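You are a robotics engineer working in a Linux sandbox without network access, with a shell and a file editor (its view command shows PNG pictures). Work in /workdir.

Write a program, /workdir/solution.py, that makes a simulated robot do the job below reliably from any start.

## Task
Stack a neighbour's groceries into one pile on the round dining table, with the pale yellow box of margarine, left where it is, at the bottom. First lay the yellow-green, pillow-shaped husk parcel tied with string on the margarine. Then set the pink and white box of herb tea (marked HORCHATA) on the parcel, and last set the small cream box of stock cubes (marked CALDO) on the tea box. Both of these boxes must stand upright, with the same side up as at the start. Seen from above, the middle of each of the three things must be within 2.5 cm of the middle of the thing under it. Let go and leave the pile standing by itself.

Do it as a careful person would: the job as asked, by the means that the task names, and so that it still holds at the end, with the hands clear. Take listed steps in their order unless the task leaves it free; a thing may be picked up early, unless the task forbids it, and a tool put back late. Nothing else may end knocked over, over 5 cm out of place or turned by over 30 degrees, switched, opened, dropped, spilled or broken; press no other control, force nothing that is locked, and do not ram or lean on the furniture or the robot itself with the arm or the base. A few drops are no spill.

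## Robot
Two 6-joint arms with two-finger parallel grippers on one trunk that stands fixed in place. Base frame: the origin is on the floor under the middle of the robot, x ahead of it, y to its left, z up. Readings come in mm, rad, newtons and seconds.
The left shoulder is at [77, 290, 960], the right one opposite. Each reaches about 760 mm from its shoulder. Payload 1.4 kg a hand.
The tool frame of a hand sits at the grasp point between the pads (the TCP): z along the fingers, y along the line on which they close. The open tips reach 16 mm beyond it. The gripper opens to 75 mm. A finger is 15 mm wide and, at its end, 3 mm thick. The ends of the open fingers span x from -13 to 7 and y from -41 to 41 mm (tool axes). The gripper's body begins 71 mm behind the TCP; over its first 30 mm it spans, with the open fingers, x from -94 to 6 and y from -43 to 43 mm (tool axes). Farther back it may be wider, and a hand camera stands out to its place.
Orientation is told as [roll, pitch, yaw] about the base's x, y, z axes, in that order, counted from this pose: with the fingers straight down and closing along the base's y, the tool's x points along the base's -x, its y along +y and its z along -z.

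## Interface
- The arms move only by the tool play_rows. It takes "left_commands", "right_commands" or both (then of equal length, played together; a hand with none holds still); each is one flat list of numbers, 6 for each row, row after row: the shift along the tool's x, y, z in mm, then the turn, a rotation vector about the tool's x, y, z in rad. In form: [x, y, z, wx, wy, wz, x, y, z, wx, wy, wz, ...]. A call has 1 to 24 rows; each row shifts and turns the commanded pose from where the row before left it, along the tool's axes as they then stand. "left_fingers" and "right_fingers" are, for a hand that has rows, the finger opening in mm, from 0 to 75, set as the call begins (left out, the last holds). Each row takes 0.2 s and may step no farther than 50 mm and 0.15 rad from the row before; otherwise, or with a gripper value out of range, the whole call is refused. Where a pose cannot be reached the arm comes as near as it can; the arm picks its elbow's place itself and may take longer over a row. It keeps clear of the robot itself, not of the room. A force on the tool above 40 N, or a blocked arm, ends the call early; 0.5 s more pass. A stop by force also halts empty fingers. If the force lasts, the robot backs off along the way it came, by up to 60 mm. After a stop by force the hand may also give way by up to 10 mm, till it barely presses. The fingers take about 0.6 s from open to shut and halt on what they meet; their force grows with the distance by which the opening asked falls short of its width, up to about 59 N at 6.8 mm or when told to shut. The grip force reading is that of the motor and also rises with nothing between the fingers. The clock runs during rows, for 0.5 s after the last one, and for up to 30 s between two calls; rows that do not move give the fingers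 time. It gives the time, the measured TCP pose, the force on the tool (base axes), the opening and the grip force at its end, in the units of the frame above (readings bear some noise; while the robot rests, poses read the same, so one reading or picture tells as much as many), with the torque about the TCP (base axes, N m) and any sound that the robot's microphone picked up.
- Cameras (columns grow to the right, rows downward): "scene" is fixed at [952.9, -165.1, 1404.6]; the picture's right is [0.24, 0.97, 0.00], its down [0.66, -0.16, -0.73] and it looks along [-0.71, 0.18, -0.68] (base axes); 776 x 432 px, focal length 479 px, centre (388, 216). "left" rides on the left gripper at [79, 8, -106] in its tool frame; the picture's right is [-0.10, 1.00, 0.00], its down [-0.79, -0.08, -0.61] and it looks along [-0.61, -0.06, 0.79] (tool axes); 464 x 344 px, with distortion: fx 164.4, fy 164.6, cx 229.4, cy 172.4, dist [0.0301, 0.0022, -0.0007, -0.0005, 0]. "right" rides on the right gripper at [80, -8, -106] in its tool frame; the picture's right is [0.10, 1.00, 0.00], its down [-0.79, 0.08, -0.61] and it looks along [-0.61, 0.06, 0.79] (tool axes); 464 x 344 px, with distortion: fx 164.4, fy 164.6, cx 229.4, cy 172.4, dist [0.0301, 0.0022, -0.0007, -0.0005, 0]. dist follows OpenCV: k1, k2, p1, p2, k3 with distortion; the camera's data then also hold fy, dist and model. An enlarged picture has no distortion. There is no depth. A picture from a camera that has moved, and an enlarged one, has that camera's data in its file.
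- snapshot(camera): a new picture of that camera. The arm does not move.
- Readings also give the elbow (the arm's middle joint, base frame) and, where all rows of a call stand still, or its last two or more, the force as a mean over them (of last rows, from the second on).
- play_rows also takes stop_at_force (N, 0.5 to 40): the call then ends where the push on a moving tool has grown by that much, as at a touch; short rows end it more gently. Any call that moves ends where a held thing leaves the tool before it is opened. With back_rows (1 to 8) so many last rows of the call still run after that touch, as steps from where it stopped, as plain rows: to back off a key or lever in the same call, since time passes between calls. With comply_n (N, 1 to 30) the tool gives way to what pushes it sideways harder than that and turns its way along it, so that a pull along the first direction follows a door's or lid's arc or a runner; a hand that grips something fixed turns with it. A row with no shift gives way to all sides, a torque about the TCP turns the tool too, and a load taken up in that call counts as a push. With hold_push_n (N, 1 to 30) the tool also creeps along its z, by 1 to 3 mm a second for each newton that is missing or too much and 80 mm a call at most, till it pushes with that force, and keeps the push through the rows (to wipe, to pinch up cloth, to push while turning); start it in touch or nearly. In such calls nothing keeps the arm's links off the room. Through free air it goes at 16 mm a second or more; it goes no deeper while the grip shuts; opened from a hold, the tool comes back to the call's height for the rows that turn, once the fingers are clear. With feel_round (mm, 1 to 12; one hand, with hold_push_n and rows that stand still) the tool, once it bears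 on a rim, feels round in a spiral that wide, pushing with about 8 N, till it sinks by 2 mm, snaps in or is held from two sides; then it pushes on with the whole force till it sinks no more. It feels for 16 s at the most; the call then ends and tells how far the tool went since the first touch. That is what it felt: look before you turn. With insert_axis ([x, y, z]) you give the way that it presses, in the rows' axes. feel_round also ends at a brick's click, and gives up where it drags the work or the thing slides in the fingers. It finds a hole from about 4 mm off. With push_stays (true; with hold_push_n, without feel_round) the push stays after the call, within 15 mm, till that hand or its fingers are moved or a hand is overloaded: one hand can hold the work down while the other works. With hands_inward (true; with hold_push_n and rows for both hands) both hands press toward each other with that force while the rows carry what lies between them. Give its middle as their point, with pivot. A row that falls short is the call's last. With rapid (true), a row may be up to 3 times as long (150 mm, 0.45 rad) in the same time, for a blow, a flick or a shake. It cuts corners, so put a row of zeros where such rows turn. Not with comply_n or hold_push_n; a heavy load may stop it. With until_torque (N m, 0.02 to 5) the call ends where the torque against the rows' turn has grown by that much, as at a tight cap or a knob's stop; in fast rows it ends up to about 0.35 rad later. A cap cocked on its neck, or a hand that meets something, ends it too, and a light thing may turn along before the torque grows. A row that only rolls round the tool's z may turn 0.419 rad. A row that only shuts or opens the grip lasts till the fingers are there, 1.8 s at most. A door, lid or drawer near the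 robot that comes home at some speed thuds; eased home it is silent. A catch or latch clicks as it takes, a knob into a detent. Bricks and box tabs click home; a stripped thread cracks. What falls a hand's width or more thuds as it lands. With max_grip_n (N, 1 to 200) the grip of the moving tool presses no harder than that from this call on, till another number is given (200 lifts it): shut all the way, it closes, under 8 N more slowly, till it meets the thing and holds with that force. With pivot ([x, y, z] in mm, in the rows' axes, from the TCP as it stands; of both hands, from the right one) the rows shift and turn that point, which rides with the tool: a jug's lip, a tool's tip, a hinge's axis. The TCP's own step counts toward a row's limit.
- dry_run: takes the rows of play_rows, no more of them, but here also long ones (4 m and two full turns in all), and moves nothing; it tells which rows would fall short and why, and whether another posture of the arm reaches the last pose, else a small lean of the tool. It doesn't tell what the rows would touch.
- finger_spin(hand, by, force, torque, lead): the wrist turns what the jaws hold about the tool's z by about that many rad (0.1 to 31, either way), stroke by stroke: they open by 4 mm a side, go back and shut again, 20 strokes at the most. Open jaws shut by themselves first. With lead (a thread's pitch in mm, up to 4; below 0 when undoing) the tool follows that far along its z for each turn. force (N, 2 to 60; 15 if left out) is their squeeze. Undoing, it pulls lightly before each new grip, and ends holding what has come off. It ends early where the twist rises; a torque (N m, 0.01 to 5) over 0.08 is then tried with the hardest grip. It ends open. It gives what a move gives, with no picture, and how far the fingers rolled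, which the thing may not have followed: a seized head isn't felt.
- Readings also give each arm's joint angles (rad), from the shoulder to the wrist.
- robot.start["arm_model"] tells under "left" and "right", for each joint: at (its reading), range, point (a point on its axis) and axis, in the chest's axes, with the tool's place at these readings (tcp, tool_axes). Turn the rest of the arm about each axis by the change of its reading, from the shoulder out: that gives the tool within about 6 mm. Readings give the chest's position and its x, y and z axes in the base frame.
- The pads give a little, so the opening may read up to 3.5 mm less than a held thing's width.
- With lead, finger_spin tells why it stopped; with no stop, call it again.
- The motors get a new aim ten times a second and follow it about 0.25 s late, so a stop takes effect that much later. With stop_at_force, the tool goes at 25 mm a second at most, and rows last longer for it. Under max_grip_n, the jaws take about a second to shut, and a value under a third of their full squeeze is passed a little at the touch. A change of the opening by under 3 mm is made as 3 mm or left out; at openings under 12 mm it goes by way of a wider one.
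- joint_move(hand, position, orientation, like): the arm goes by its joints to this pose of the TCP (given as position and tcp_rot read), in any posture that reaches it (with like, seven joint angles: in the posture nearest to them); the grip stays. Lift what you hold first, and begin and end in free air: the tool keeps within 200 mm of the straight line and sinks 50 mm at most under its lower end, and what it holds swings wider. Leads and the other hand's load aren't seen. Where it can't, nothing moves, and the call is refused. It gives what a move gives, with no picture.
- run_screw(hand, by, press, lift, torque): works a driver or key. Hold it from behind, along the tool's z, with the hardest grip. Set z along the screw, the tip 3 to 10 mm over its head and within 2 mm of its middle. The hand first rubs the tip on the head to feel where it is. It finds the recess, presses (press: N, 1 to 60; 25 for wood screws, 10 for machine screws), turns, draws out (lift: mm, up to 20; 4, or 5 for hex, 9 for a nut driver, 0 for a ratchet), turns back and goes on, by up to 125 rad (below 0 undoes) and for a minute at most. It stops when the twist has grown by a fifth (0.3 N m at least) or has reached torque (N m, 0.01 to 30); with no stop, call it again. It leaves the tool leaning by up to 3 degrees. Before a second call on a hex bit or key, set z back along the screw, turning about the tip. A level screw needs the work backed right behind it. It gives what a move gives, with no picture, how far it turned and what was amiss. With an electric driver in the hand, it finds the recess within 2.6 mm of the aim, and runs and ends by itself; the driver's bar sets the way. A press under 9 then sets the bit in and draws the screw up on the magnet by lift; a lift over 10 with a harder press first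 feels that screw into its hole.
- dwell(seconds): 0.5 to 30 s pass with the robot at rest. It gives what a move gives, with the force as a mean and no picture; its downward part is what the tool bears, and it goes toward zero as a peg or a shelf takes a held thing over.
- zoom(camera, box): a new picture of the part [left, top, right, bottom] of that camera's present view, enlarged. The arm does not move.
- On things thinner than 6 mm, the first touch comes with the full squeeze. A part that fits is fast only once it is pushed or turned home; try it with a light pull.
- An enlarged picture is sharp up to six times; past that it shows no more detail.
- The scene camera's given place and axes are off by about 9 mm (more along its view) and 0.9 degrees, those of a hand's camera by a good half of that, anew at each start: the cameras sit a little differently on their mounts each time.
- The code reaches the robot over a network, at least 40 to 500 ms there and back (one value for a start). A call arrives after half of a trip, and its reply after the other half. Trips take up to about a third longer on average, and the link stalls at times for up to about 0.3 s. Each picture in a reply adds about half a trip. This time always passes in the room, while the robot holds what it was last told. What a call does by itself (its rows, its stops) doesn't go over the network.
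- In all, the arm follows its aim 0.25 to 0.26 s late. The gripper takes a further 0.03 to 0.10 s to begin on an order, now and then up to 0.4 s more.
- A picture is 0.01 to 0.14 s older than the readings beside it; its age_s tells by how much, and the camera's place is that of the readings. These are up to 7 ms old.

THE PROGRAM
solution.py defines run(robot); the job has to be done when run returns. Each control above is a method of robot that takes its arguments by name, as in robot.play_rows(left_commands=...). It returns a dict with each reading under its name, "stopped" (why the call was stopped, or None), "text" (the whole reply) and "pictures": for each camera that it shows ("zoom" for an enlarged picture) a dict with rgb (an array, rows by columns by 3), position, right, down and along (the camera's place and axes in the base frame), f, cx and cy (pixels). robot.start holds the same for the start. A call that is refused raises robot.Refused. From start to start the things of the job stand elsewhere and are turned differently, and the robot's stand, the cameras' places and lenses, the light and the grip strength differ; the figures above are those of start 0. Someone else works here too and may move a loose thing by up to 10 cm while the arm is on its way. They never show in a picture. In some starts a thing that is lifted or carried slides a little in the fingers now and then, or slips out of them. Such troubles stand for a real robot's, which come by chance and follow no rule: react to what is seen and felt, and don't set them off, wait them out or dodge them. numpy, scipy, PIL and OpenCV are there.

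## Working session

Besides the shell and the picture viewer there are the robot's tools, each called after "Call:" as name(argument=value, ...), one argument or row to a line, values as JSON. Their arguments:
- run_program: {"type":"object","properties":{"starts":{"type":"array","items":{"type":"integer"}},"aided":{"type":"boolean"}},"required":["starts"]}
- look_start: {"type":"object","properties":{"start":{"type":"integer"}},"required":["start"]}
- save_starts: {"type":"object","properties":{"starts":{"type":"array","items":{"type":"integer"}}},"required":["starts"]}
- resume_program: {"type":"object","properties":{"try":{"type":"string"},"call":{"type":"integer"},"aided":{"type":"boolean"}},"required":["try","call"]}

Start 0 reads:
clock: 0.0
left_position: [304.9, 133.2, 1000.7]
left_tcp_rot: [-0.009, 0.0, -0.004]
left_ft_force: [0.5, 0.0, 0.1]
left_moment: [-0.01, -0.03, 0.0]
left_gripper_width: 75.0
left_finger_force: 0.0
left_joint angles: [0.52, 0.236, 0.0, 1.478, 1.424, 1.564, 0.517]
left_elbow: [131.1, 259.1, 1217.0]
right_position: [265.5, -456.0, 963.9]
right_tcp_rot: [-0.007, 0.014, 0.0]
right_ft_force: [0.2, 0.7, -0.5]
right_moment: [0.0, 0.04, 0.0]
right_gripper_width: 75.0
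right_finger_force: 0.0
right_joint angles: [-0.552, 0.093, 0.0, 1.794, 1.262, 1.585, -0.552]
right_elbow: [97.9, -322.9, 1223.1]
chest position: [0.0, -0.2, 959.9]
chest axes: [[1.0, 0.0004, 0.0], [-0.0004, 1.0, 0.0], [0.0, 0.0, 1.0]]
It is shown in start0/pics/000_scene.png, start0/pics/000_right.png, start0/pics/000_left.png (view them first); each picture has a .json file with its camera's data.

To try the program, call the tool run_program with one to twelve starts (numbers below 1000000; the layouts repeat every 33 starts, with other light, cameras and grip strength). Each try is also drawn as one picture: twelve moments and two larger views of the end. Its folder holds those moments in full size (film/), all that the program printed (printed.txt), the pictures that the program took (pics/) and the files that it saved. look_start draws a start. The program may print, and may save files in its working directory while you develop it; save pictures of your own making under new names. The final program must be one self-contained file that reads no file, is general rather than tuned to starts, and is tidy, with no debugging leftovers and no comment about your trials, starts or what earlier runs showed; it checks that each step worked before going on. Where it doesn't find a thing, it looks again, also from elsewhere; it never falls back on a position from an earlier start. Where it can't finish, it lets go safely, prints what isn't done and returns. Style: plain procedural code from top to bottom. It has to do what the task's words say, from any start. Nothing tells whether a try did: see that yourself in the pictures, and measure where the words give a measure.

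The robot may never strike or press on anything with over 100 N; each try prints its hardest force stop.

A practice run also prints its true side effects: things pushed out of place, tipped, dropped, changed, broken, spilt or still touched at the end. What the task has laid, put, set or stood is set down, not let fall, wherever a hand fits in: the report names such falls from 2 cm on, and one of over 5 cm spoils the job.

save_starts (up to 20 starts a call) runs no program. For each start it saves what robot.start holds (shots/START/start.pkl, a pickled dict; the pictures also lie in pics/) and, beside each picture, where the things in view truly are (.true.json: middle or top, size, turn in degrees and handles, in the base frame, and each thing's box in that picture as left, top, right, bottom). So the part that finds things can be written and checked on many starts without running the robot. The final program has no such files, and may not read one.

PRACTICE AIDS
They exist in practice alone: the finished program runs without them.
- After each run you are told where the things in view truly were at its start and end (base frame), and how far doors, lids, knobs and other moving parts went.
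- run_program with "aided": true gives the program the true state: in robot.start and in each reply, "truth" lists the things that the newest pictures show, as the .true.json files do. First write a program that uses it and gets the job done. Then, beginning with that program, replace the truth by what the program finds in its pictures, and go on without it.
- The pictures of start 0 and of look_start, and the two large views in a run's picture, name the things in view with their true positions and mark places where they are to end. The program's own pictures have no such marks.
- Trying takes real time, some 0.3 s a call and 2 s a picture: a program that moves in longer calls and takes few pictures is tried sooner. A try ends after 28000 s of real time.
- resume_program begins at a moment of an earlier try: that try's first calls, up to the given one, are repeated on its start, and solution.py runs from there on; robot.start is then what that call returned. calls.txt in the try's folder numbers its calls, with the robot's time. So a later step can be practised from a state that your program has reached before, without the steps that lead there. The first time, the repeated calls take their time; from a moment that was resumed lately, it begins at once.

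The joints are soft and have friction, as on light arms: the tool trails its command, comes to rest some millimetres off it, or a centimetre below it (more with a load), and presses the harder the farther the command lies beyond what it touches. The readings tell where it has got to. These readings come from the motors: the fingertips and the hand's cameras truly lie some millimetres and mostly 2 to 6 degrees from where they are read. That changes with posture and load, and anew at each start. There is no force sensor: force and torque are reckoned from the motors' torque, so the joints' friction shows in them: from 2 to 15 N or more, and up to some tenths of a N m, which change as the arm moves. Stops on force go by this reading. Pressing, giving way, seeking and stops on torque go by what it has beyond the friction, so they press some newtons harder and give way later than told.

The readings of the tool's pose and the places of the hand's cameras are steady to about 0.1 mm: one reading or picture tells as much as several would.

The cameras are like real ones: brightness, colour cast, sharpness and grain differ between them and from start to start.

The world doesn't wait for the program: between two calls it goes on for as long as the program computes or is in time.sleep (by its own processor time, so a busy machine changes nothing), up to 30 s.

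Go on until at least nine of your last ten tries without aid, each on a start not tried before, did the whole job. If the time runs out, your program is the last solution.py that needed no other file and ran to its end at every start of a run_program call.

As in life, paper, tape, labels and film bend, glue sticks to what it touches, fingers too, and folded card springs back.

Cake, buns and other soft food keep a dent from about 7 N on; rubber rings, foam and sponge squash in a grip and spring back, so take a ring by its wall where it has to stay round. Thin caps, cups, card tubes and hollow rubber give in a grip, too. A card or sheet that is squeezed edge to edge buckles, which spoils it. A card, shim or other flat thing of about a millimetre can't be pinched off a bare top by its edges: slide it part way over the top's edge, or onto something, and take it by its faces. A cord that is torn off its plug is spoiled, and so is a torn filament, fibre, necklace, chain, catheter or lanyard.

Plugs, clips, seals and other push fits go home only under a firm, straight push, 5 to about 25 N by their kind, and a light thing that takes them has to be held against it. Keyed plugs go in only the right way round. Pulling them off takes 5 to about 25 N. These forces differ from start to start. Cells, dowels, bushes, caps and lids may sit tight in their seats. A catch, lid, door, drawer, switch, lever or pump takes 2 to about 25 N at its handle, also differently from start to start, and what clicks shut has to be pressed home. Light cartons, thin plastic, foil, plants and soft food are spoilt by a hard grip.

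```bash
cd /workdir; ls -laR . | head -50; cat start0/pics/*.json; nproc; python3 -c "import cv2, scipy, numpy; print(cv2.__version__, scipy.__version__, numpy.__version__)"; pip list 2>/dev/null
```

```text
.:
total 16
drwxr-xr-x  4 agent agent 4096 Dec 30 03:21 .
drwxr-xr-x 22 root  root  4096 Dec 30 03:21 ..
drwxr-xr-x  2 agent agent 4096 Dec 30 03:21 pics
drwxr-xr-x  3 agent agent 4096 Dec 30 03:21 start0

./pics:
total 8
drwxr-xr-x 2 agent agent 4096 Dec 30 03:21 .
drwxr-xr-x 4 agent agent 4096 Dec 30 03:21 ..

./start0:
total 12
drwxr-xr-x 3 agent agent 4096 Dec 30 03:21 .
drwxr-xr-x 4 agent agent 4096 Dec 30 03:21 ..
drwxr-xr-x 2 agent agent 4096 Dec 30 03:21 pics

./start0/pics:
total 1012
drwxr-xr-x 2 agent agent   4096 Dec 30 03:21 .
drwxr-xr-x 3 agent agent   4096 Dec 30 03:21 ..
-rw-r--r-- 1 agent agent    277 Jan  1  1970 000_left.json
-rw-r--r-- 1 agent agent 245985 Jan  1  1970 000_left.png
-rw-r--r-- 1 agent agent    276 Jan  1  1970 000_right.json
-rw-r--r-- 1 agent agent 252635 Jan  1  1970 000_right.png
-rw-r--r-- 1 agent agent    195 Jan  1  1970 000_scene.json
-rw-r--r-- 1 agent agent 509744 Jan  1  1970 000_scene.png
{"position": [226.7, 143.1, 1106.9], "right": [0.1007, 0.9949, -0.0088], "down": [0.7872, -0.0743, 0.6121], "along": [0.6084, -0.0686, -0.7907], "f": 164.4, "cx": 229.4, "cy": 172.4, "fy": 164.6, "dist": [0.0301, 0.0022, -0.0007, -0.0005, 0], "model": "radial", "age_s": 0.111}{"position": [188.0, -462.7, 1071.2], "right": [-0.098, 0.9951, -0.0066], "down": [0.7951, 0.0823, 0.6008], "along": [0.5984, 0.0537, -0.7994], "f": 164.4, "cx": 229.4, "cy": 172.4, "fy": 164.6, "dist": [0.0301, 0.0022, -0.0007, -0.0005, 0], "model": "radial", "age_s": 0.125}{"position": [952.9, -165.1, 1404.6], "right": [0.2404, 0.9707, 0.0], "down": [0.6587, -0.1632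, -0.7345], "along": [-0.713, 0.1766, -0.6786], "f": 479.1, "cx": 388.0, "cy": 216.0, "age_s": 0.121}2
4.12.0 1.16.1 2.3.5
```

View /workdir/start0/pics/000_scene.png

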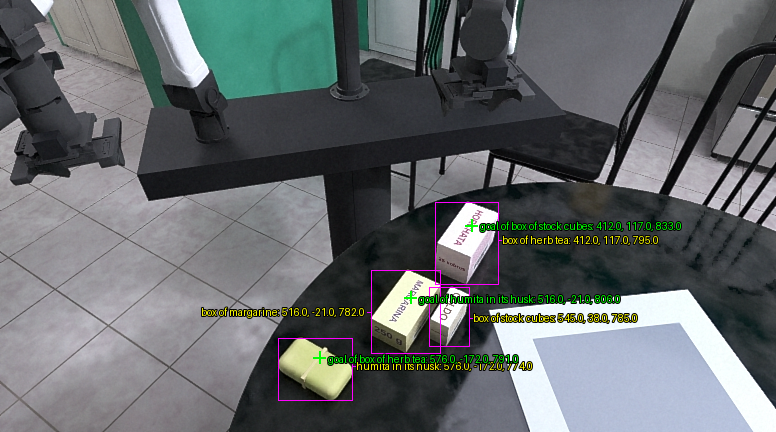

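View /workdir/start0/pics/000_left.png

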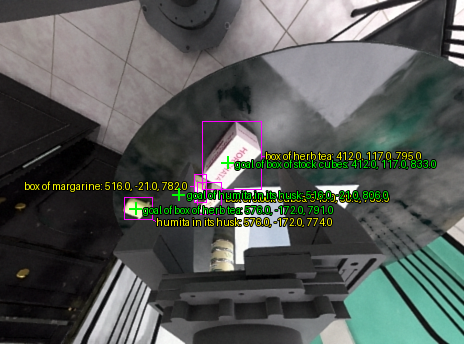

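View /workdir/start0/pics/000_right.png

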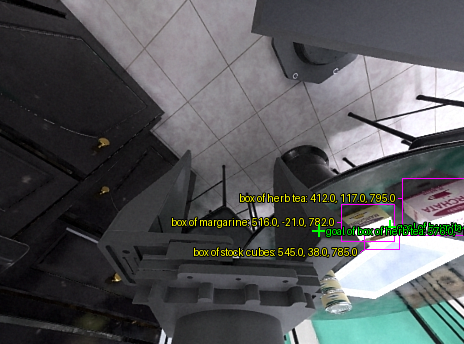

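Call:
save_starts(
  starts=[0,1,2,3,4,5,6,7,8,9,10,11,12,13,14,15,16,17,18,19],
)

```text
shots/0: start.pkl, pics/000_scene.true.json, pics/000_right.true.json, pics/000_left.true.json
shots/1: start.pkl, pics/000_scene.true.json, pics/000_right.true.json, pics/000_left.true.json
shots/2: start.pkl, pics/000_scene.true.json, pics/000_right.true.json, pics/000_left.true.json
shots/3: start.pkl, pics/000_scene.true.json, pics/000_right.true.json, pics/000_left.true.json
shots/4: start.pkl, pics/000_scene.true.json, pics/000_right.true.json, pics/000_left.true.json
shots/5: start.pkl, pics/000_scene.true.json, pics/000_right.true.json, pics/000_left.true.json
shots/6: start.pkl, pics/000_scene.true.json, pics/000_right.true.json, pics/000_left.true.json
start 7: the simulator could not run this start; take another
shots/8: start.pkl, pics/000_scene.true.json, pics/000_right.true.json, pics/000_left.true.json
shots/9: start.pkl, pics/000_scene.true.json, pics/000_right.true.json, pics/000_left.true.json
shots/10: start.pkl, pics/000_scene.true.json, pics/000_right.true.json, pics/000_left.true.json
shots/11: start.pkl, pics/000_scene.true.json, pics/000_right.true.json, pics/000_left.true.json
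shots/12: start.pkl, pics/000_scene.true.json, pics/000_right.true.json, pics/000_left.true.json
shots/13: start.pkl, pics/000_scene.true.json, pics/000_right.true.json, pics/000_left.true.json
shots/14: start.pkl, pics/000_scene.true.json, pics/000_right.true.json, pics/000_left.true.json
shots/15: start.pkl, pics/000_scene.true.json, pics/000_right.true.json, pics/000_left.true.json
shots/16: start.pkl, pics/000_scene.true.json, pics/000_right.true.json, pics/000_left.true.json
shots/17: start.pkl, pics/000_scene.true.json, pics/000_right.true.json, pics/000_left.true.json
shots/18: start.pkl, pics/000_scene.true.json, pics/000_right.true.json, pics/000_left.true.json
shots/19: start.pkl, pics/000_scene.true.json, pics/000_right.true.json, pics/000_left.true.json
```

```bash
cd /workdir; ls shots shots/0 shots/0/pics; cat shots/0/pics/000_scene.true.json; echo; python3 -c "
import pickle
d=pickle.load(open('shots/0/start.pkl','rb'))
for k,v in d.items():
    if k=='pictures':
        for c,p in v.items(): print(c,{a:(b.shape if a=='rgb' else b) for a,b in p.items()})
    else: print(k,':',v)
"
```

```text
shots:
0
1
10
11
12
13
14
15
16
17
18
19
2
3
4
5
6
8
9

shots/0:
pics
start.pkl

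shots/0/pics:
000_left.json
000_left.png
000_left.true.json
000_right.json
000_right.png
000_right.true.json
000_scene.json
000_scene.png
000_scene.true.json
{"time_s": 0.0, "things": [{"name": "humita in its husk", "centre": [576.0, -172.0, 774.0], "size": [55.0, 100.0, 28.0], "yaw": -45.0, "tilt": 0, "foot_top_z": [760.0, 788.0], "box": [278, 338, 352, 400]}, {"name": "box of margarine", "centre": [516.0, -21.0, 782.0], "size": [110.0, 60.0, 45.0], "yaw": -45.0, "tilt": 0, "foot_top_z": [760.0, 805.0], "box": [371, 270, 440, 353]}, {"name": "box of herb tea", "centre": [412.0, 117.0, 795.0], "size": [120.0, 60.0, 70.0], "yaw": -45.0, "tilt": 0, "foot_top_z": [760.0, 830.0], "box": [435, 202, 498, 284]}, {"name": "box of stock cubes", "centre": [545.0, 38.0, 785.0], "size": [70.0, 30.0, 50.0], "yaw": -45.0, "tilt": 0, "foot_top_z": [760.0, 810.0], "box": [429, 287, 469, 346]}]}
stopped : None
text : clock: 0.0
left_position: [304.9, 133.2, 1000.7]
left_tcp_rot: [-0.009, 0.0, -0.004]
left_ft_force: [0.5, 0.0, 0.1]
left_moment: [-0.01, -0.03, 0.0]
left_gripper_width: 75.0
left_finger_force: 0.0
left_joint angles: [0.52, 0.236, 0.0, 1.478, 1.424, 1.564, 0.517]
left_elbow: [131.1, 259.1, 1217.0]
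right_position: [265.5, -456.0, 963.9]
right_tcp_rot: [-0.007, 0.014, 0.0]
right_ft_force: [0.2, 0.7, -0.5]
right_moment: [0.0, 0.04, 0.0]
right_gripper_width: 75.0
right_finger_force: 0.0
right_joint angles: [-0.552, 0.093, 0.0, 1.794, 1.262, 1.585, -0.552]
right_elbow: [97.9, -322.9, 1223.1]
chest position: [0.0, -0.2, 959.9]
chest axes: [[1.0, 0.0004, 0.0], [-0.0004, 1.0, 0.0], [0.0, 0.0, 1.0]]
clock : 0.0
left_position : [304.9, 133.2, 1000.7]
left_tcp_rot : [-0.009, 0.0, -0.004]
left_ft_force : [0.5, 0.0, 0.1]
left_moment : [-0.01, -0.03, 0.0]
left_gripper_width : 75.0
left_finger_force : 0.0
left_joint angles : [0.52, 0.236, 0.0, 1.478, 1.424, 1.564, 0.517]
left_elbow : [131.1, 259.1, 1217.0]
right_position : [265.5, -456.0, 963.9]
right_tcp_rot : [-0.007, 0.014, 0.0]
right_ft_force : [0.2, 0.7, -0.5]
right_moment : [0.0, 0.04, 0.0]
right_gripper_width : 75.0
right_finger_force : 0.0
right_joint angles : [-0.552, 0.093, 0.0, 1.794, 1.262, 1.585, -0.552]
right_elbow : [97.9, -322.9, 1223.1]
chest position : [0.0, -0.2, 959.9]
chest axes : [[1.0, 0.0004, 0.0], [-0.0004, 1.0, 0.0], [0.0, 0.0, 1.0]]
scene {'position': array([ 952.9, -165.1, 1404.6]), 'right': array([0.2404, 0.9707, 0.    ]), 'down': array([ 0.6587, -0.1632, -0.7345]), 'along': array([-0.713 ,  0.1766, -0.6786]), 'f': 479.1, 'cx': 388.0, 'cy': 216.0, 'age_s': 0.121, 'rgb': (432, 776, 3)}
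right {'position': array([ 188. , -462.7, 1071.2]), 'right': array([-0.098 ,  0.9951, -0.0066]), 'down': array([0.7951, 0.0823, 0.6008]), 'along': array([ 0.5984,  0.0537, -0.7994]), 'f': 164.4, 'cx': 229.4, 'cy': 172.4, 'fy': 164.6, 'dist': array([ 0.0301,  0.0022, -0.0007, -0.0005,  0.    ]), 'model': 'radial', 'age_s': 0.125, 'rgb': (344, 464, 3)}
left {'position': array([ 226.7,  143.1, 1106.9]), 'right': array([ 0.1007,  0.9949, -0.0088]), 'down': array([ 0.7872, -0.0743,  0.6121]), 'along': array([ 0.6084, -0.0686, -0.7907]), 'f': 164.4, 'cx': 229.4, 'cy': 172.4, 'fy': 164.6, 'dist': array([ 0.0301,  0.0022, -0.0007, -0.0005,  0.    ]), 'model': 'radial', 'age_s': 0.111, 'rgb': (344, 464, 3)}
arm_model : {'left': {'at': [0.52063, 0.23597, 0.0, 1.47864, 1.42349, 1.56329, 0.51732], 'range': [[-2.58309, 3.01942], [-1.53589, 2.05949], [0.0, 0.0], [0.03491, 3.05433], [-1.53589, 1.53589], [0.03491, 3.10669], [-2.05949, 2.05949]], 'point': [[60.0, 300.0, -40.9], [77.3, 290.0, 0.0], [77.3, 290.0, 0.0], [130.9, 259.3, 256.7], [348.7, 134.4, 280.9], [383.2, 114.7, 207.1], [348.9, 134.0, 171.6]], 'axis': [[0.0, 0.0, -1.0], [0.4974, 0.8675, 0.0], [0.0, 0.0, 0.0], [0.4974, 0.8675, 0.0], [0.4974, 0.8675, 0.0], [0.8675, -0.4974, 0.0034], [0.0007, 0.0082, 1.0]], 'slides': [False, False, False, False, False, False, False], 'tcp': [304.8, 133.1, 40.7], 'tool_axes': [[-1.0, 0.0032, 0.0007], [0.0032, 1.0, -0.0082], [-0.0007, -0.0082, -1.0]]}, 'right': {'at': [-0.55152, 0.09233, 0.0, 1.79455, 1.26205, 1.58406, -0.55187], 'range': [[-2.58309, 3.01942], [-1.53589, 2.05949], [0.0, 0.0], [0.03491, 3.05433], [-1.53589, 1.53589], [0.03491, 3.10669], [-2.05949, 2.05949]], 'point': [[60.0, -300.0, -40.9], [77.0, -310.5, 0.0], [77.0, -310.5, 0.0], [97.8, -323.2, 262.9], [312.0, -455.0, 243.7],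 [345.2, -475.4, 169.4], [311.1, -455.0, 134.4]], 'axis': [[0.0, 0.0, 1.0], [0.5239, 0.8518, 0.0], [0.0, 0.0, 0.0], [0.5239, 0.8518, 0.0], [0.5239, 0.8518, 0.0], [-0.8517, 0.5239, 0.0074], [-0.0132, -0.0074, -0.9999]], 'slides': [False, False, False, False, False, False, False], 'tcp': [265.4, -456.0, 4.0], 'tool_axes': [[-0.9999, -0.0005, 0.0132], [-0.0006, 1.0, -0.0074], [-0.0132, -0.0074, -0.9999]]}}
```

Call:
save_starts(
  starts=[20,21,22,23,24,25,26,27,28,29,30,31,32,40],
)

```text
shots/20: start.pkl, pics/000_scene.true.json, pics/000_right.true.json, pics/000_left.true.json
shots/21: start.pkl, pics/000_scene.true.json, pics/000_right.true.json, pics/000_left.true.json
shots/22: start.pkl, pics/000_scene.true.json, pics/000_right.true.json, pics/000_left.true.json
shots/23: start.pkl, pics/000_scene.true.json, pics/000_right.true.json, pics/000_left.true.json
shots/24: start.pkl, pics/000_scene.true.json, pics/000_right.true.json, pics/000_left.true.json
shots/25: start.pkl, pics/000_scene.true.json, pics/000_right.true.json, pics/000_left.true.json
shots/26: start.pkl, pics/000_scene.true.json, pics/000_right.true.json, pics/000_left.true.json
shots/27: start.pkl, pics/000_scene.true.json, pics/000_right.true.json, pics/000_left.true.json
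shots/28: start.pkl, pics/000_scene.true.json, pics/000_right.true.json, pics/000_left.true.json
shots/29: start.pkl, pics/000_scene.true.json, pics/000_right.true.json, pics/000_left.true.json
shots/30: start.pkl, pics/000_scene.true.json, pics/000_right.true.json, pics/000_left.true.json
shots/31: start.pkl, pics/000_scene.true.json, pics/000_right.true.json, pics/000_left.true.json
shots/32: start.pkl, pics/000_scene.true.json, pics/000_right.true.json, pics/000_left.true.json
start 40: the simulator could not run this start; take another
```

```bash
cd /workdir; mkdir -p dev; cat > dev/ov.py <<'E'
import pickle,json,glob,os,numpy as np,cv2
S=sorted(int(x) for x in os.listdir('shots'))
ims=[]
for s in S:
    d=pickle.load(open(f'shots/{s}/start.pkl','rb'))
    t=json.load(open(f'shots/{s}/pics/000_scene.true.json'))['things']
    p=d['pictures']['scene']
    print(s,'cam',p['position'],p['along'],p['f'],'L',d['left_position'],'R',d['right_position'],d['chest position'])
    for x in t: print('     ',x['name'][:16].ljust(16),x['centre'],x['size'],x['yaw'],x['tilt'],x['foot_top_z'],x['box'])
    im=p['rgb'][:,:,::-1].copy(); cv2.putText(im,str(s),(10,30),0,1,(0,0,255),2); ims.append(im)
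for k in range(0,len(ims),6):
    g=ims[k:k+6]
    while len(g)<6: g.append(g[0]*0)
    cv2.imwrite(f'dev/ov{k//6}.png',np.vstack([np.hstack(g[i:i+2]) for i in (0,2,4)]))
E
python3 dev/ov.py
```

```text
0 cam [ 952.9 -165.1 1404.6] [-0.713   0.1766 -0.6786] 479.1 L [304.9, 133.2, 1000.7] R [265.5, -456.0, 963.9] [0.0, -0.2, 959.9]
      humita in its hu [576.0, -172.0, 774.0] [55.0, 100.0, 28.0] -45.0 0 [760.0, 788.0] [278, 338, 352, 400]
      box of margarine [516.0, -21.0, 782.0] [110.0, 60.0, 45.0] -45.0 0 [760.0, 805.0] [371, 270, 440, 353]
      box of herb tea  [412.0, 117.0, 795.0] [120.0, 60.0, 70.0] -45.0 0 [760.0, 830.0] [435, 202, 498, 284]
      box of stock cub [545.0, 38.0, 785.0] [70.0, 30.0, 50.0] -45.0 0 [760.0, 810.0] [429, 287, 469, 346]
1 cam [ 821.4 -147.6 1566.2] [-0.5758  0.1313 -0.807 ] 421.0 L [292.2, 159.9, 1016.6] R [267.4, -458.9, 996.4] [-0.1, 0.0, 960.0]
      humita in its hu [569.0, -190.0, 774.0] [55.0, 100.0, 28.0] -45.0 0 [760.0, 788.0] [303, 339, 359, 389]
      box of margarine [447.0, -69.0, 782.0] [110.0, 60.0, 45.0] -140.0 0 [760.0, 805.0] [350, 261, 410, 321]
      box of herb tea  [272.0, 130.0, 795.0] [120.0, 60.0, 70.0] -45.0 0 [760.0, 830.0] [422, 174, 472, 236]
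      box of stock cub [406.0, 42.0, 785.0] [70.0, 30.0, 50.0] -45.0 0 [760.0, 810.0] [412, 242, 441, 283]
2 cam [ 960.1 -302.1 1382.2] [-0.7523  0.1664 -0.6374] 473.2 L [307.8, 120.1, 966.0] R [264.7, -465.2, 1022.5] [-0.1, 0.0, 959.9]
      humita in its hu [576.0, -218.0, 774.0] [55.0, 100.0, 28.0] -45.0 0 [760.0, 788.0] [359, 343, 432, 404]
      box of margarine [589.0, -91.0, 782.0] [110.0, 60.0, 45.0] -50.0 0 [760.0, 805.0] [444, 316, 521, 407]
      box of herb tea  [363.0, 148.0, 795.0] [120.0, 60.0, 70.0] -45.0 0 [760.0, 830.0] [530, 193, 589, 267]
      box of stock cub [532.0, 17.0, 785.0] [70.0, 30.0, 50.0] -45.0 0 [760.0, 810.0] [516, 286, 554, 343]
3 cam [  59.4 -679.1 1901.6] [ 0.2056  0.5333 -0.8206] 593.5 L [328.0, 221.4, 966.2] R [293.7, -416.0, 1009.6] [0.1, 0.1, 959.7]
      humita in its hu [558.0, -109.0, 774.0] [55.0, 100.0, 28.0] -45.0 0 [760.0, 788.0] [483, 217, 519, 256]
      box of margarine [520.0, 19.0, 782.0] [110.0, 60.0, 45.0] -35.0 0 [760.0, 805.0] [436, 176, 490, 218]
      box of herb tea  [334.0, 217.0, 795.0] [120.0, 60.0, 70.0] -45.0 0 [760.0, 830.0] [330, 126, 387, 178]
      box of stock cub [457.0, 146.0, 785.0] [70.0, 30.0, 50.0] -45.0 0 [760.0, 810.0] [401, 147, 433, 179]
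4 cam [ 800.8 -256.5 1573. ] [-0.4918  0.3525 -0.7962] 455.8 L [349.9, 326.6, 965.9] R [296.5, -408.8, 963.8] [0.1, 0.1, 960.0]
      humita in its hu [620.0, -56.0, 774.0] [55.0, 100.0, 28.0] -45.0 0 [760.0, 788.0] [386, 350, 446, 390]
      box of margarine [497.0, 32.0, 782.0] [110.0, 60.0, 45.0] 48.0 0 [760.0, 805.0] [382, 267, 442, 311]
      box of herb tea  [300.0, 195.0, 795.0] [120.0, 60.0, 70.0] -45.0 0 [760.0, 830.0] [398, 152, 433, 216]
      box of stock cub [421.0, 178.0, 785.0] [70.0, 30.0, 50.0] -45.0 0 [760.0, 810.0] [435, 204, 454, 246]
5 cam [ 656.7 -638.  1543.2] [-0.2916  0.6154 -0.7322] 491.4 L [320.2, 99.9, 966.7] R [249.8, -479.3, 1017.2] [-0.2, 0.1, 960.1]
      humita in its hu [598.0, -296.0, 774.0] [55.0, 100.0, 28.0] -45.0 0 [760.0, 788.0] [415, 370, 482, 421]
      box of margarine [501.0, -73.0, 782.0] [110.0, 60.0, 45.0] 128.0 0 [760.0, 805.0] [419, 239, 468, 302]
      box of herb tea  [331.0, 99.0, 795.0] [120.0, 60.0, 70.0] -45.0 0 [760.0, 830.0] [377, 153, 422, 216]
      box of stock cub [415.0, -4.0, 785.0] [70.0, 30.0, 50.0] -45.0 0 [760.0, 810.0] [402, 209, 429, 252]
6 cam [ 929.6 -427.6 1351. ] [-0.7183  0.3667 -0.5912] 460.5 L [313.6, 240.5, 964.4] R [288.5, -422.2, 963.0] [-0.1, -0.0, 960.2]
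      humita in its hu [600.0, -183.0, 774.0] [55.0, 100.0, 28.0] -45.0 0 [760.0, 788.0] [400, 344, 473, 394]
      box of margarine [539.0, -3.0, 782.0] [110.0, 60.0, 45.0] -114.0 0 [760.0, 805.0] [471, 271, 549, 318]
      box of herb tea  [314.0, 246.0, 795.0] [120.0, 60.0, 70.0] -45.0 0 [760.0, 830.0] [514, 158, 550, 217]
      box of stock cub [477.0, 116.0, 785.0] [70.0, 30.0, 50.0] -45.0 0 [760.0, 810.0] [525, 228, 549, 274]
8 cam [ 840.5 -426.6 1433.3] [-0.6802  0.2629 -0.6842] 442.3 L [251.0, 104.5, 1020.4] R [246.0, -476.4, 1021.1] [0.1, -0.3, 959.9]
      humita in its hu [537.0, -246.0, 774.0] [55.0, 100.0, 28.0] -45.0 0 [760.0, 788.0] [381, 336, 447, 388]
      box of margarine [488.0, -89.0, 782.0] [110.0, 60.0, 45.0] 27.0 0 [760.0, 805.0] [448, 273, 522, 343]
      box of herb tea  [284.0, 83.0, 795.0] [120.0, 60.0, 70.0] -45.0 0 [760.0, 830.0] [484, 175, 530, 240]
      box of stock cub [434.0, -6.0, 785.0] [70.0, 30.0, 50.0] -45.0 0 [760.0, 810.0] [494, 248, 522, 295]
9 cam [ 512.6 -600.6 1488. ] [-0.1964  0.7368 -0.6469] 593.5 L [331.7, 215.0, 966.8] R [289.7, -419.8, 963.5] [-0.0, 0.0, 960.0]
      humita in its hu [461.0, -121.0, 774.0] [55.0, 100.0, 28.0] -45.0 0 [760.0, 788.0] [410, 347, 484, 405]
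      box of margarine [504.0, 12.0, 782.0] [110.0, 60.0, 45.0] -71.0 0 [760.0, 805.0] [465, 272, 520, 346]
      box of herb tea  [337.0, 213.0, 795.0] [120.0, 60.0, 70.0] -45.0 0 [760.0, 830.0] [387, 170, 449, 243]
      box of stock cub [421.0, 96.0, 785.0] [70.0, 30.0, 50.0] -45.0 0 [760.0, 810.0] [430, 235, 469, 287]
10 cam [ 843.4 -427.2 1360.7] [-0.7157  0.3787 -0.5868] 501.7 L [306.0, 250.9, 1029.6] R [293.2, -417.5, 996.0] [0.1, -0.0, 960.0]
      humita in its hu [493.0, -153.0, 774.0] [55.0, 100.0, 28.0] -45.0 0 [760.0, 788.0] [404, 341, 480, 393]
      box of margarine [443.0, 8.0, 782.0] [110.0, 60.0, 45.0] -175.0 0 [760.0, 805.0] [473, 263, 555, 340]
      box of herb tea  [247.0, 178.0, 795.0] [120.0, 60.0, 70.0] -45.0 0 [760.0, 830.0] [496, 169, 538, 237]
      box of stock cub [344.0, 175.0, 785.0] [70.0, 30.0, 50.0] -45.0 0 [760.0, 810.0] [538, 211, 561, 257]
11 cam [ 967.1 -430.  1368.7] [-0.7372  0.3016 -0.6046] 467.1 L [298.9, 148.1, 966.4] R [270.4, -452.6, 964.2] [0.1, 0.0, 959.9]
      humita in its hu [636.0, -159.0, 774.0] [55.0, 100.0, 28.0] -45.0 0 [760.0, 788.0] [443, 354, 517, 409]
      box of margarine [515.0, -21.0, 782.0] [110.0, 60.0, 45.0] 48.0 0 [760.0, 805.0] [476, 265, 550, 322]
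      box of herb tea  [322.0, 122.0, 795.0] [120.0, 60.0, 70.0] -45.0 0 [760.0, 830.0] [495, 177, 539, 241]
      box of stock cub [459.0, 56.0, 785.0] [70.0, 30.0, 50.0] -45.0 0 [760.0, 810.0] [518, 237, 543, 276]
12 cam [ 346.9  626.3 1350.3] [-0.0601 -0.8341 -0.5484] 593.5 L [311.1, 117.2, 966.8] R [270.0, -451.6, 992.7] [-0.1, 0.1, 959.8]
      humita in its hu [491.0, -200.0, 774.0] [55.0, 100.0, 28.0] -45.0 0 [760.0, 788.0] [230, 219, 294, 263]
      box of margarine [408.0, 19.0, 782.0] [110.0, 60.0, 45.0] -137.0 0 [760.0, 805.0] [261, 285, 353, 371]
      box of herb tea  [340.0, 139.0, 795.0] [120.0, 60.0, 70.0] -45.0 0 [760.0, 830.0] [307, 328, 419, 432]
      box of stock cub [542.0, 8.0, 785.0] [70.0, 30.0, 50.0] -45.0 0 [760.0, 810.0] [181, 294, 236, 355]
13 cam [ 421.  -649.  1529.8] [-0.0905  0.7184 -0.6897] 589.2 L [295.6, 155.2, 1030.4] R [275.5, -448.5, 964.5] [0.1, -0.2, 960.1]
      humita in its hu [566.0, -192.0, 774.0] [55.0, 100.0, 28.0] -45.0 0 [760.0, 788.0] [490, 366, 562, 432]
      box of margarine [542.0, -46.0, 782.0] [110.0, 60.0, 45.0] 145.0 0 [760.0, 805.0] [467, 273, 550, 349]
      box of herb tea  [262.0, 168.0, 795.0] [120.0, 60.0, 70.0] -45.0 0 [760.0, 830.0] [323, 163, 387, 237]
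      box of stock cub [420.0, 58.0, 785.0] [70.0, 30.0, 50.0] -45.0 0 [760.0, 810.0] [415, 229, 456, 279]
14 cam [  95.3 -828.4 1876.7] [ 0.1796  0.5964 -0.7823] 593.5 L [337.5, 207.8, 966.5] R [274.8, -444.2, 963.6] [-0.2, -0.0, 960.0]
      humita in its hu [612.0, -140.0, 774.0] [55.0, 100.0, 28.0] -45.0 0 [760.0, 788.0] [489, 222, 524, 262]
      box of margarine [527.0, -59.0, 782.0] [110.0, 60.0, 45.0] -136.0 0 [760.0, 805.0] [438, 196, 482, 247]
      box of herb tea  [302.0, 161.0, 795.0] [120.0, 60.0, 70.0] -45.0 0 [760.0, 830.0] [317, 148, 372, 198]
      box of stock cub [481.0, 64.0, 785.0] [70.0, 30.0, 50.0] -45.0 0 [760.0, 810.0] [409, 173, 441, 203]
15 cam [ 188.6 -555.5 1621.1] [ 0.1122  0.517  -0.8486] 455.5 L [296.7, 151.9, 1020.9] R [272.2, -448.4, 1013.4] [0.1, 0.2, 960.0]
      humita in its hu [544.0, -152.0, 774.0] [55.0, 100.0, 28.0] -45.0 0 [760.0, 788.0] [494, 219, 535, 266]
      box of margarine [399.0, -33.0, 782.0] [110.0, 60.0, 45.0] -49.0 0 [760.0, 805.0] [405, 179, 463, 233]
      box of herb tea  [262.0, 129.0, 795.0] [120.0, 60.0, 70.0] -45.0 0 [760.0, 830.0] [329, 128, 388, 185]
      box of stock cub [433.0, 51.0, 785.0] [70.0, 30.0, 50.0] -45.0 0 [760.0, 810.0] [422, 156, 456, 190]
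16 cam [ 450.8 -576.1 1559.9] [-0.1373  0.6485 -0.7487] 528.3 L [298.8, 150.2, 995.1] R [282.0, -433.0, 962.9] [0.1, 0.1, 959.8]
      humita in its hu [537.0, -215.0, 774.0] [55.0, 100.0, 28.0] -45.0 0 [760.0, 788.0] [461, 376, 529, 432]
      box of margarine [462.0, -13.0, 782.0] [110.0, 60.0, 45.0] -103.0 0 [760.0, 805.0] [434, 253, 488, 325]
      box of herb tea  [285.0, 189.0, 795.0] [120.0, 60.0, 70.0] -45.0 0 [760.0, 830.0] [359, 158, 416, 226]
      box of stock cub [366.0, 116.0, 785.0] [70.0, 30.0, 50.0] -45.0 0 [760.0, 810.0] [404, 204, 437, 249]
17 cam [ 917.6 -307.6 1312.3] [-0.6964  0.4147 -0.5856] 561.5 L [302.2, 141.1, 966.8] R [307.2, -122.5, 966.2] [-0.2, -0.0, 960.2]
      humita in its hu [329.0, -185.0, 774.0] [55.0, 100.0, 28.0] -90.0 0 [760.0, 788.0] [212, 258, 271, 320]
      box of margarine [507.0, -120.0, 782.0] [110.0, 60.0, 45.0] -72.0 0 [760.0, 805.0] [288, 303, 391, 408]
      box of herb tea  [517.0, 231.0, 795.0] [120.0, 60.0, 70.0] -90.0 0 [760.0, 830.0] [516, 208, 617, 296]
      box of stock cub [542.0, 6.0, 785.0] [70.0, 30.0, 50.0] -90.0 0 [760.0, 810.0] [415, 297, 477, 362]Traceback (most recent call last):
  File "/workdir/dev/ov.py", line 9, in <module>
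    for x in t: print('     ',x['name'][:16].ljust(16),x['centre'],x['size'],x['yaw'],x['tilt'],x['foot_top_z'],x['box'])
                                                                                                                ~^^^^^^^
KeyError: 'box'
```

```bash
cd /workdir; sed -i "s/x\['box'\]/x.get('box')/" dev/ov.py; python3 dev/ov.py | sed -n '86,200p'
```

```text
      tin of tuna      [707.0, -275.0, 855.0] [84.0, 84.0, 38.0] -98.0 0 [836.0, 874.0] None
18 cam [ 159.9 -523.4 1610.9] [ 0.1384  0.5283 -0.8377] 419.1 L [325.3, 224.0, 966.2] R [285.0, -430.3, 993.3] [0.2, -0.0, 960.2]
      humita in its hu [490.0, -174.0, 774.0] [55.0, 100.0, 28.0] -45.0 0 [760.0, 788.0] [476, 236, 509, 267]
      box of margarine [499.0, -12.0, 782.0] [110.0, 60.0, 45.0] -54.0 0 [760.0, 805.0] [442, 172, 497, 221]
      box of herb tea  [292.0, 138.0, 795.0] [120.0, 60.0, 70.0] -45.0 0 [760.0, 830.0] [344, 137, 398, 189]
      box of stock cub [326.0, 202.0, 785.0] [70.0, 30.0, 50.0] -45.0 0 [760.0, 810.0] [364, 130, 393, 153]
      hardboard table  [715.0, 251.0, 762.0] [460.0, 340.0, 5.0] -7.0 0 [760.0, 765.0] [418, 66, 609, 167]
19 cam [1162.8 -177.6 1677.3] [-0.7431  0.0434 -0.6677] 593.5 L [286.0, 173.9, 1013.0] R [293.5, -417.0, 990.6] [0.1, -0.0, 959.9]
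      humita in its hu [496.0, -108.0, 774.0] [55.0, 100.0, 28.0] -45.0 0 [760.0, 788.0] [381, 313, 436, 361]
      box of margarine [470.0, 19.0, 782.0] [110.0, 60.0, 45.0] 48.0 0 [760.0, 805.0] [441, 290, 508, 353]
      box of herb tea  [284.0, 200.0, 795.0] [120.0, 60.0, 70.0] -45.0 0 [760.0, 830.0] [516, 214, 576, 279]
      box of stock cub [397.0, 108.0, 785.0] [70.0, 30.0, 50.0] -45.0 0 [760.0, 810.0] [495, 268, 531, 311]
20 cam [ 174.8  681.3 1414.1] [ 0.0957 -0.7932 -0.6014] 545.2 L [296.8, 152.6, 997.4] R [280.8, -439.2, 963.9] [0.2, -0.1, 959.9]
      humita in its hu [622.0, -221.0, 774.0] [55.0, 100.0, 28.0] -45.0 0 [760.0, 788.0] [200, 172, 253, 204]
      box of margarine [516.0, -47.0, 782.0] [110.0, 60.0, 45.0] 80.0 0 [760.0, 805.0] [215, 212, 277, 274]
      box of herb tea  [281.0, 251.0, 795.0] [120.0, 60.0, 70.0] -45.0 0 [760.0, 830.0] [299, 336, 390, 432]
      box of stock cub [421.0, 15.0, 785.0] [70.0, 30.0, 50.0] -45.0 0 [760.0, 810.0] [270, 243, 309, 293]
21 cam [ 975.8 -250.3 1458.5] [-0.6686  0.2253 -0.7086] 437.2 L [349.5, 184.6, 966.6] R [265.3, -457.6, 1020.6] [-0.1, -0.1, 960.0]
      humita in its hu [630.0, -241.0, 774.0] [55.0, 100.0, 28.0] -45.0 0 [760.0, 788.0] [296, 340, 362, 394]
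      box of margarine [585.0, -83.0, 782.0] [110.0, 60.0, 45.0] 14.0 0 [760.0, 805.0] [380, 277, 445, 352]
      box of herb tea  [375.0, 148.0, 795.0] [120.0, 60.0, 70.0] -45.0 0 [760.0, 830.0] [453, 167, 501, 233]
      box of stock cub [508.0, 76.0, 785.0] [70.0, 30.0, 50.0] -45.0 0 [760.0, 810.0] [459, 233, 489, 279]
22 cam [ 576.3 -415.2 1600.2] [-0.3289  0.4744 -0.8166] 443.4 L [338.1, 206.6, 966.5] R [289.1, -426.3, 964.6] [0.0, -0.0, 960.2]
      humita in its hu [482.0, -218.0, 774.0] [55.0, 100.0, 28.0] -45.0 0 [760.0, 788.0] [389, 360, 448, 401]
      box of margarine [378.0, 60.0, 782.0] [110.0, 60.0, 45.0] 61.0 0 [760.0, 805.0] [417, 214, 477, 266]
      box of herb tea  [269.0, 244.0, 795.0] [120.0, 60.0, 70.0] -45.0 0 [760.0, 830.0] [427, 131, 467, 191]
      box of stock cub [499.0, 16.0, 785.0] [70.0, 30.0, 50.0] -45.0 0 [760.0, 810.0] [474, 261, 504, 305]
      hardboard table  [715.0, 251.0, 762.0] [460.0, 340.0, 5.0] -7.0 0 [760.0, 765.0] [493, 157, 772, 394]
23 cam [ 145.8 -519.  1582.7] [ 0.1232  0.5582 -0.8205] 439.4 L [297.7, 259.7, 987.6] R [298.9, -405.1, 964.2] [-0.1, -0.2, 960.0]
      humita in its hu [502.0, -44.0, 774.0] [55.0, 100.0, 28.0] -45.0 0 [760.0, 788.0] [479, 213, 518, 255]
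      box of margarine [435.0, 26.0, 782.0] [110.0, 60.0, 45.0] -129.0 0 [760.0, 805.0] [439, 185, 483, 240]
      box of herb tea  [262.0, 197.0, 795.0] [120.0, 60.0, 70.0] -45.0 0 [760.0, 830.0] [344, 141, 399, 194]
      box of stock cub [366.0, 118.0, 785.0] [70.0, 30.0, 50.0] -45.0 0 [760.0, 810.0] [406, 170, 438, 203]
      hardboard table  [679.0, 287.0, 762.0] [460.0, 340.0, 5.0] -7.0 0 [760.0, 765.0] [423, 82, 621, 180]
24 cam [ 494.8 -608.3 1560.1] [-0.1567  0.673  -0.7229] 508.8 L [290.1, 166.8, 1009.5] R [291.3, -418.5, 964.5] [0.1, -0.1, 960.0]
      humita in its hu [581.0, -219.0, 774.0] [55.0, 100.0, 28.0] -45.0 0 [760.0, 788.0] [457, 359, 522, 417]
      box of margarine [485.0, -18.0, 782.0] [110.0, 60.0, 45.0] 161.0 0 [760.0, 805.0] [414, 245, 482, 305]
      box of herb tea  [259.0, 240.0, 795.0] [120.0, 60.0, 70.0] -45.0 0 [760.0, 830.0] [339, 134, 390, 196]
      box of stock cub [371.0, 165.0, 785.0] [70.0, 30.0, 50.0] -45.0 0 [760.0, 810.0] [392, 177, 422, 218]
25 cam [ 847.6 -608.7 1519.6] [-0.3882  0.6114 -0.6895] 478.3 L [287.0, 170.0, 1004.5] R [270.8, -449.9, 963.2] [0.1, 0.0, 959.9]
      humita in its hu [721.0, -242.0, 774.0] [55.0, 100.0, 28.0] -45.0 0 [760.0, 788.0] [413, 368, 476, 411]
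      box of margarine [590.0, -68.0, 782.0] [110.0, 60.0, 45.0] -77.0 0 [760.0, 805.0] [403, 254, 448, 316]
      box of herb tea  [370.0, 197.0, 795.0] [120.0, 60.0, 70.0] -45.0 0 [760.0, 830.0] [384, 147, 419, 200]
      box of stock cub [453.0, 68.0, 785.0] [70.0, 30.0, 50.0] -45.0 0 [760.0, 810.0] [393, 199, 413, 237]
26 cam [ 841.5 -411.2 1385.7] [-0.6437  0.4398 -0.6263] 479.5 L [333.0, 211.2, 966.8] R [282.5, -435.6, 964.5] [-0.1, 0.0, 960.0]
      humita in its hu [502.0, -205.0, 774.0] [55.0, 100.0, 28.0] -45.0 0 [760.0, 788.0] [337, 347, 411, 394]
      box of margarine [436.0, -8.0, 782.0] [110.0, 60.0, 45.0] -130.0 0 [760.0, 805.0] [418, 256, 488, 304]
      box of herb tea  [314.0, 199.0, 795.0] [120.0, 60.0, 70.0] -45.0 0 [760.0, 830.0] [474, 164, 510, 230]
      box of stock cub [375.0, 74.0, 785.0] [70.0, 30.0, 50.0] -45.0 0 [760.0, 810.0] [454, 217, 475, 259]
      hardboard table  [715.0, 251.0, 762.0] [460.0, 340.0, 5.0] -7.0 0 [760.0, 765.0] [513, 213, 776, 432]
27 cam [ 784.6  -62.7 1440.2] [-0.7555 -0.0567 -0.6527] 593.5 L [273.0, -24.1, 968.2] R [238.9, -346.0, 1024.9] [-0.0, 0.1, 960.0]
      humita in its hu [235.0, -385.0, 774.0] [55.0, 100.0, 28.0] -90.0 0 [760.0, 788.0] [157, 277, 213, 337]
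      box of margarine [277.0, -303.0, 782.0] [110.0, 60.0, 45.0] -168.0 0 [760.0, 805.0] [204, 286, 258, 374]
      box of herb tea  [282.0, 38.0, 795.0] [120.0, 60.0, 70.0] -90.0 0 [760.0, 830.0] [435, 304, 533, 377]
      box of stock cub [292.0, -197.0, 785.0] [70.0, 30.0, 50.0] -90.0 0 [760.0, 810.0] [277, 319, 335, 362]
      tin of tuna      [507.0, -475.0, 855.0] [84.0, 84.0, 38.0] -98.0 0 [836.0, 874.0] [0, 404, 45, 432]
      tin of tuna      [507.0, -475.0, 817.0] [84.0, 84.0, 38.0] -71.0 0 [798.0, 836.0] None
      tin of tuna      [507.0, -475.0, 779.0] [84.0, 84.0, 38.0] -90.0 0 [760.0, 798.0] None
28 cam [  95.1 -470.5 1602. ] [ 0.2255  0.5267 -0.8196] 461.5 L [310.7, 242.7, 1025.1] R [303.8, -387.1, 962.5] [0.1, -0.1, 960.1]
      humita in its hu [578.0, -90.0, 774.0] [55.0, 100.0, 28.0] -45.0 0 [760.0, 788.0] [506, 209, 540, 253]
      box of margarine [498.0, 26.0, 782.0] [110.0, 60.0, 45.0] -178.0 0 [760.0, 805.0] [436, 176, 495, 224]
      box of herb tea  [269.0, 248.0, 795.0] [120.0, 60.0, 70.0] -45.0 0 [760.0, 830.0] [302, 130, 362, 182]
      box of stock cub [347.0, 260.0, 785.0] [70.0, 30.0, 50.0] -45.0 0 [760.0, 810.0] [346, 131, 378, 162]
29 cam [ 792.6  -58.  1553.4] [-0.6077  0.1211 -0.7849] 464.2 L [319.5, 232.5, 966.0] R [299.9, -400.3, 963.7] [0.1, -0.0, 960.2]
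      humita in its hu [494.0, -61.0, 774.0] [55.0, 100.0, 28.0] -45.0 0 [760.0, 788.0] [327, 323, 387, 377]
      box of margarine [339.0, 94.0, 782.0] [110.0, 60.0, 45.0] 29.0 0 [760.0, 805.0] [393, 226, 454, 291]
      box of herb tea  [235.0, 219.0, 795.0] [120.0, 60.0, 70.0] -45.0 0 [760.0, 830.0] [441, 170, 490, 239]
      box of stock cub [464.0, 45.0, 785.0] [70.0, 30.0, 50.0] -45.0 0 [760.0, 810.0] [395, 295, 430, 345]
      hardboard table  [679.0, 287.0, 762.0] [460.0, 340.0, 5.0] -7.0 0 [760.0, 765.0] [460, 287, 700, 432]
30 cam [ 789.8  -40.1 1615.3] [-0.5348  0.0077 -0.8449] 437.7 L [316.3, 235.2, 966.1] R [286.2, -427.2, 964.2] [-0.1, -0.0, 960.1]
      humita in its hu [579.0, -220.0, 774.0] [55.0, 100.0, 28.0] -45.0 0 [760.0, 788.0] [266, 335, 319, 391]
      box of margarine [427.0, 16.0, 782.0] [110.0, 60.0, 45.0] 12.0 0 [760.0, 805.0] [395, 253, 438, 316]
      box of herb tea  [267.0, 199.0, 795.0] [120.0, 60.0, 70.0] -45.0 0 [760.0, 830.0] [466, 182, 521, 247]
      box of stock cub [382.0, 127.0, 785.0] [70.0, 30.0, 50.0] -45.0 0 [760.0, 810.0] [451, 243, 486, 284]
      hardboard table  [679.0, 287.0, 762.0] [460.0, 340.0, 5.0] -7.0 0 [760.0, 765.0] [477, 289, 675, 432]
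31 cam [ 874.1 -414.3 1353.2] [-0.7321  0.4157 -0.5397] 593.5 L [270.0, 195.1, 1024.8] R [300.8, -399.6, 964.3] [-0.1, -0.0, 960.1]
      humita in its hu [443.0, -87.0, 774.0] [55.0, 100.0, 28.0] -45.0 0 [760.0, 788.0] [402, 352, 483, 403]
      box of margarine [518.0, 31.0, 782.0] [110.0, 60.0, 45.0] -124.0 0 [760.0, 805.0] [504, 343, 604, 406]
      box of herb tea  [297.0, 238.0, 795.0] [120.0, 60.0, 70.0] -45.0 0 [760.0, 830.0] [528, 200, 573, 277]
      box of stock cub [443.0, 172.0, 785.0] [70.0, 30.0, 50.0] -45.0 0 [760.0, 810.0] [573, 275, 602, 333]
32 cam [ 868.4 -204.5 1483.3] [-0.6319  0.2905 -0.7186] 437.3 L [295.2, 260.2, 1006.9] R [299.9, -404.6, 964.8] [0.1, -0.1, 959.8]
      humita in its hu [569.0, -71.0, 774.0] [55.0, 100.0, 28.0] -45.0 0 [760.0, 788.0] [357, 349, 421, 397]
      box of margarine [465.0, -27.0, 782.0] [110.0, 60.0, 45.0] 74.0 0 [760.0, 805.0] [355, 286, 420, 335]
      box of herb tea  [256.0, 270.0, 795.0] [120.0, 60.0, 70.0] -45.0 0 [760.0, 830.0] [445, 159, 486, 219]
      box of stock cub [438.0, 101.0, 785.0] [70.0, 30.0, 50.0] -45.0 0 [760.0, 810.0] [428, 251, 454, 297]
```

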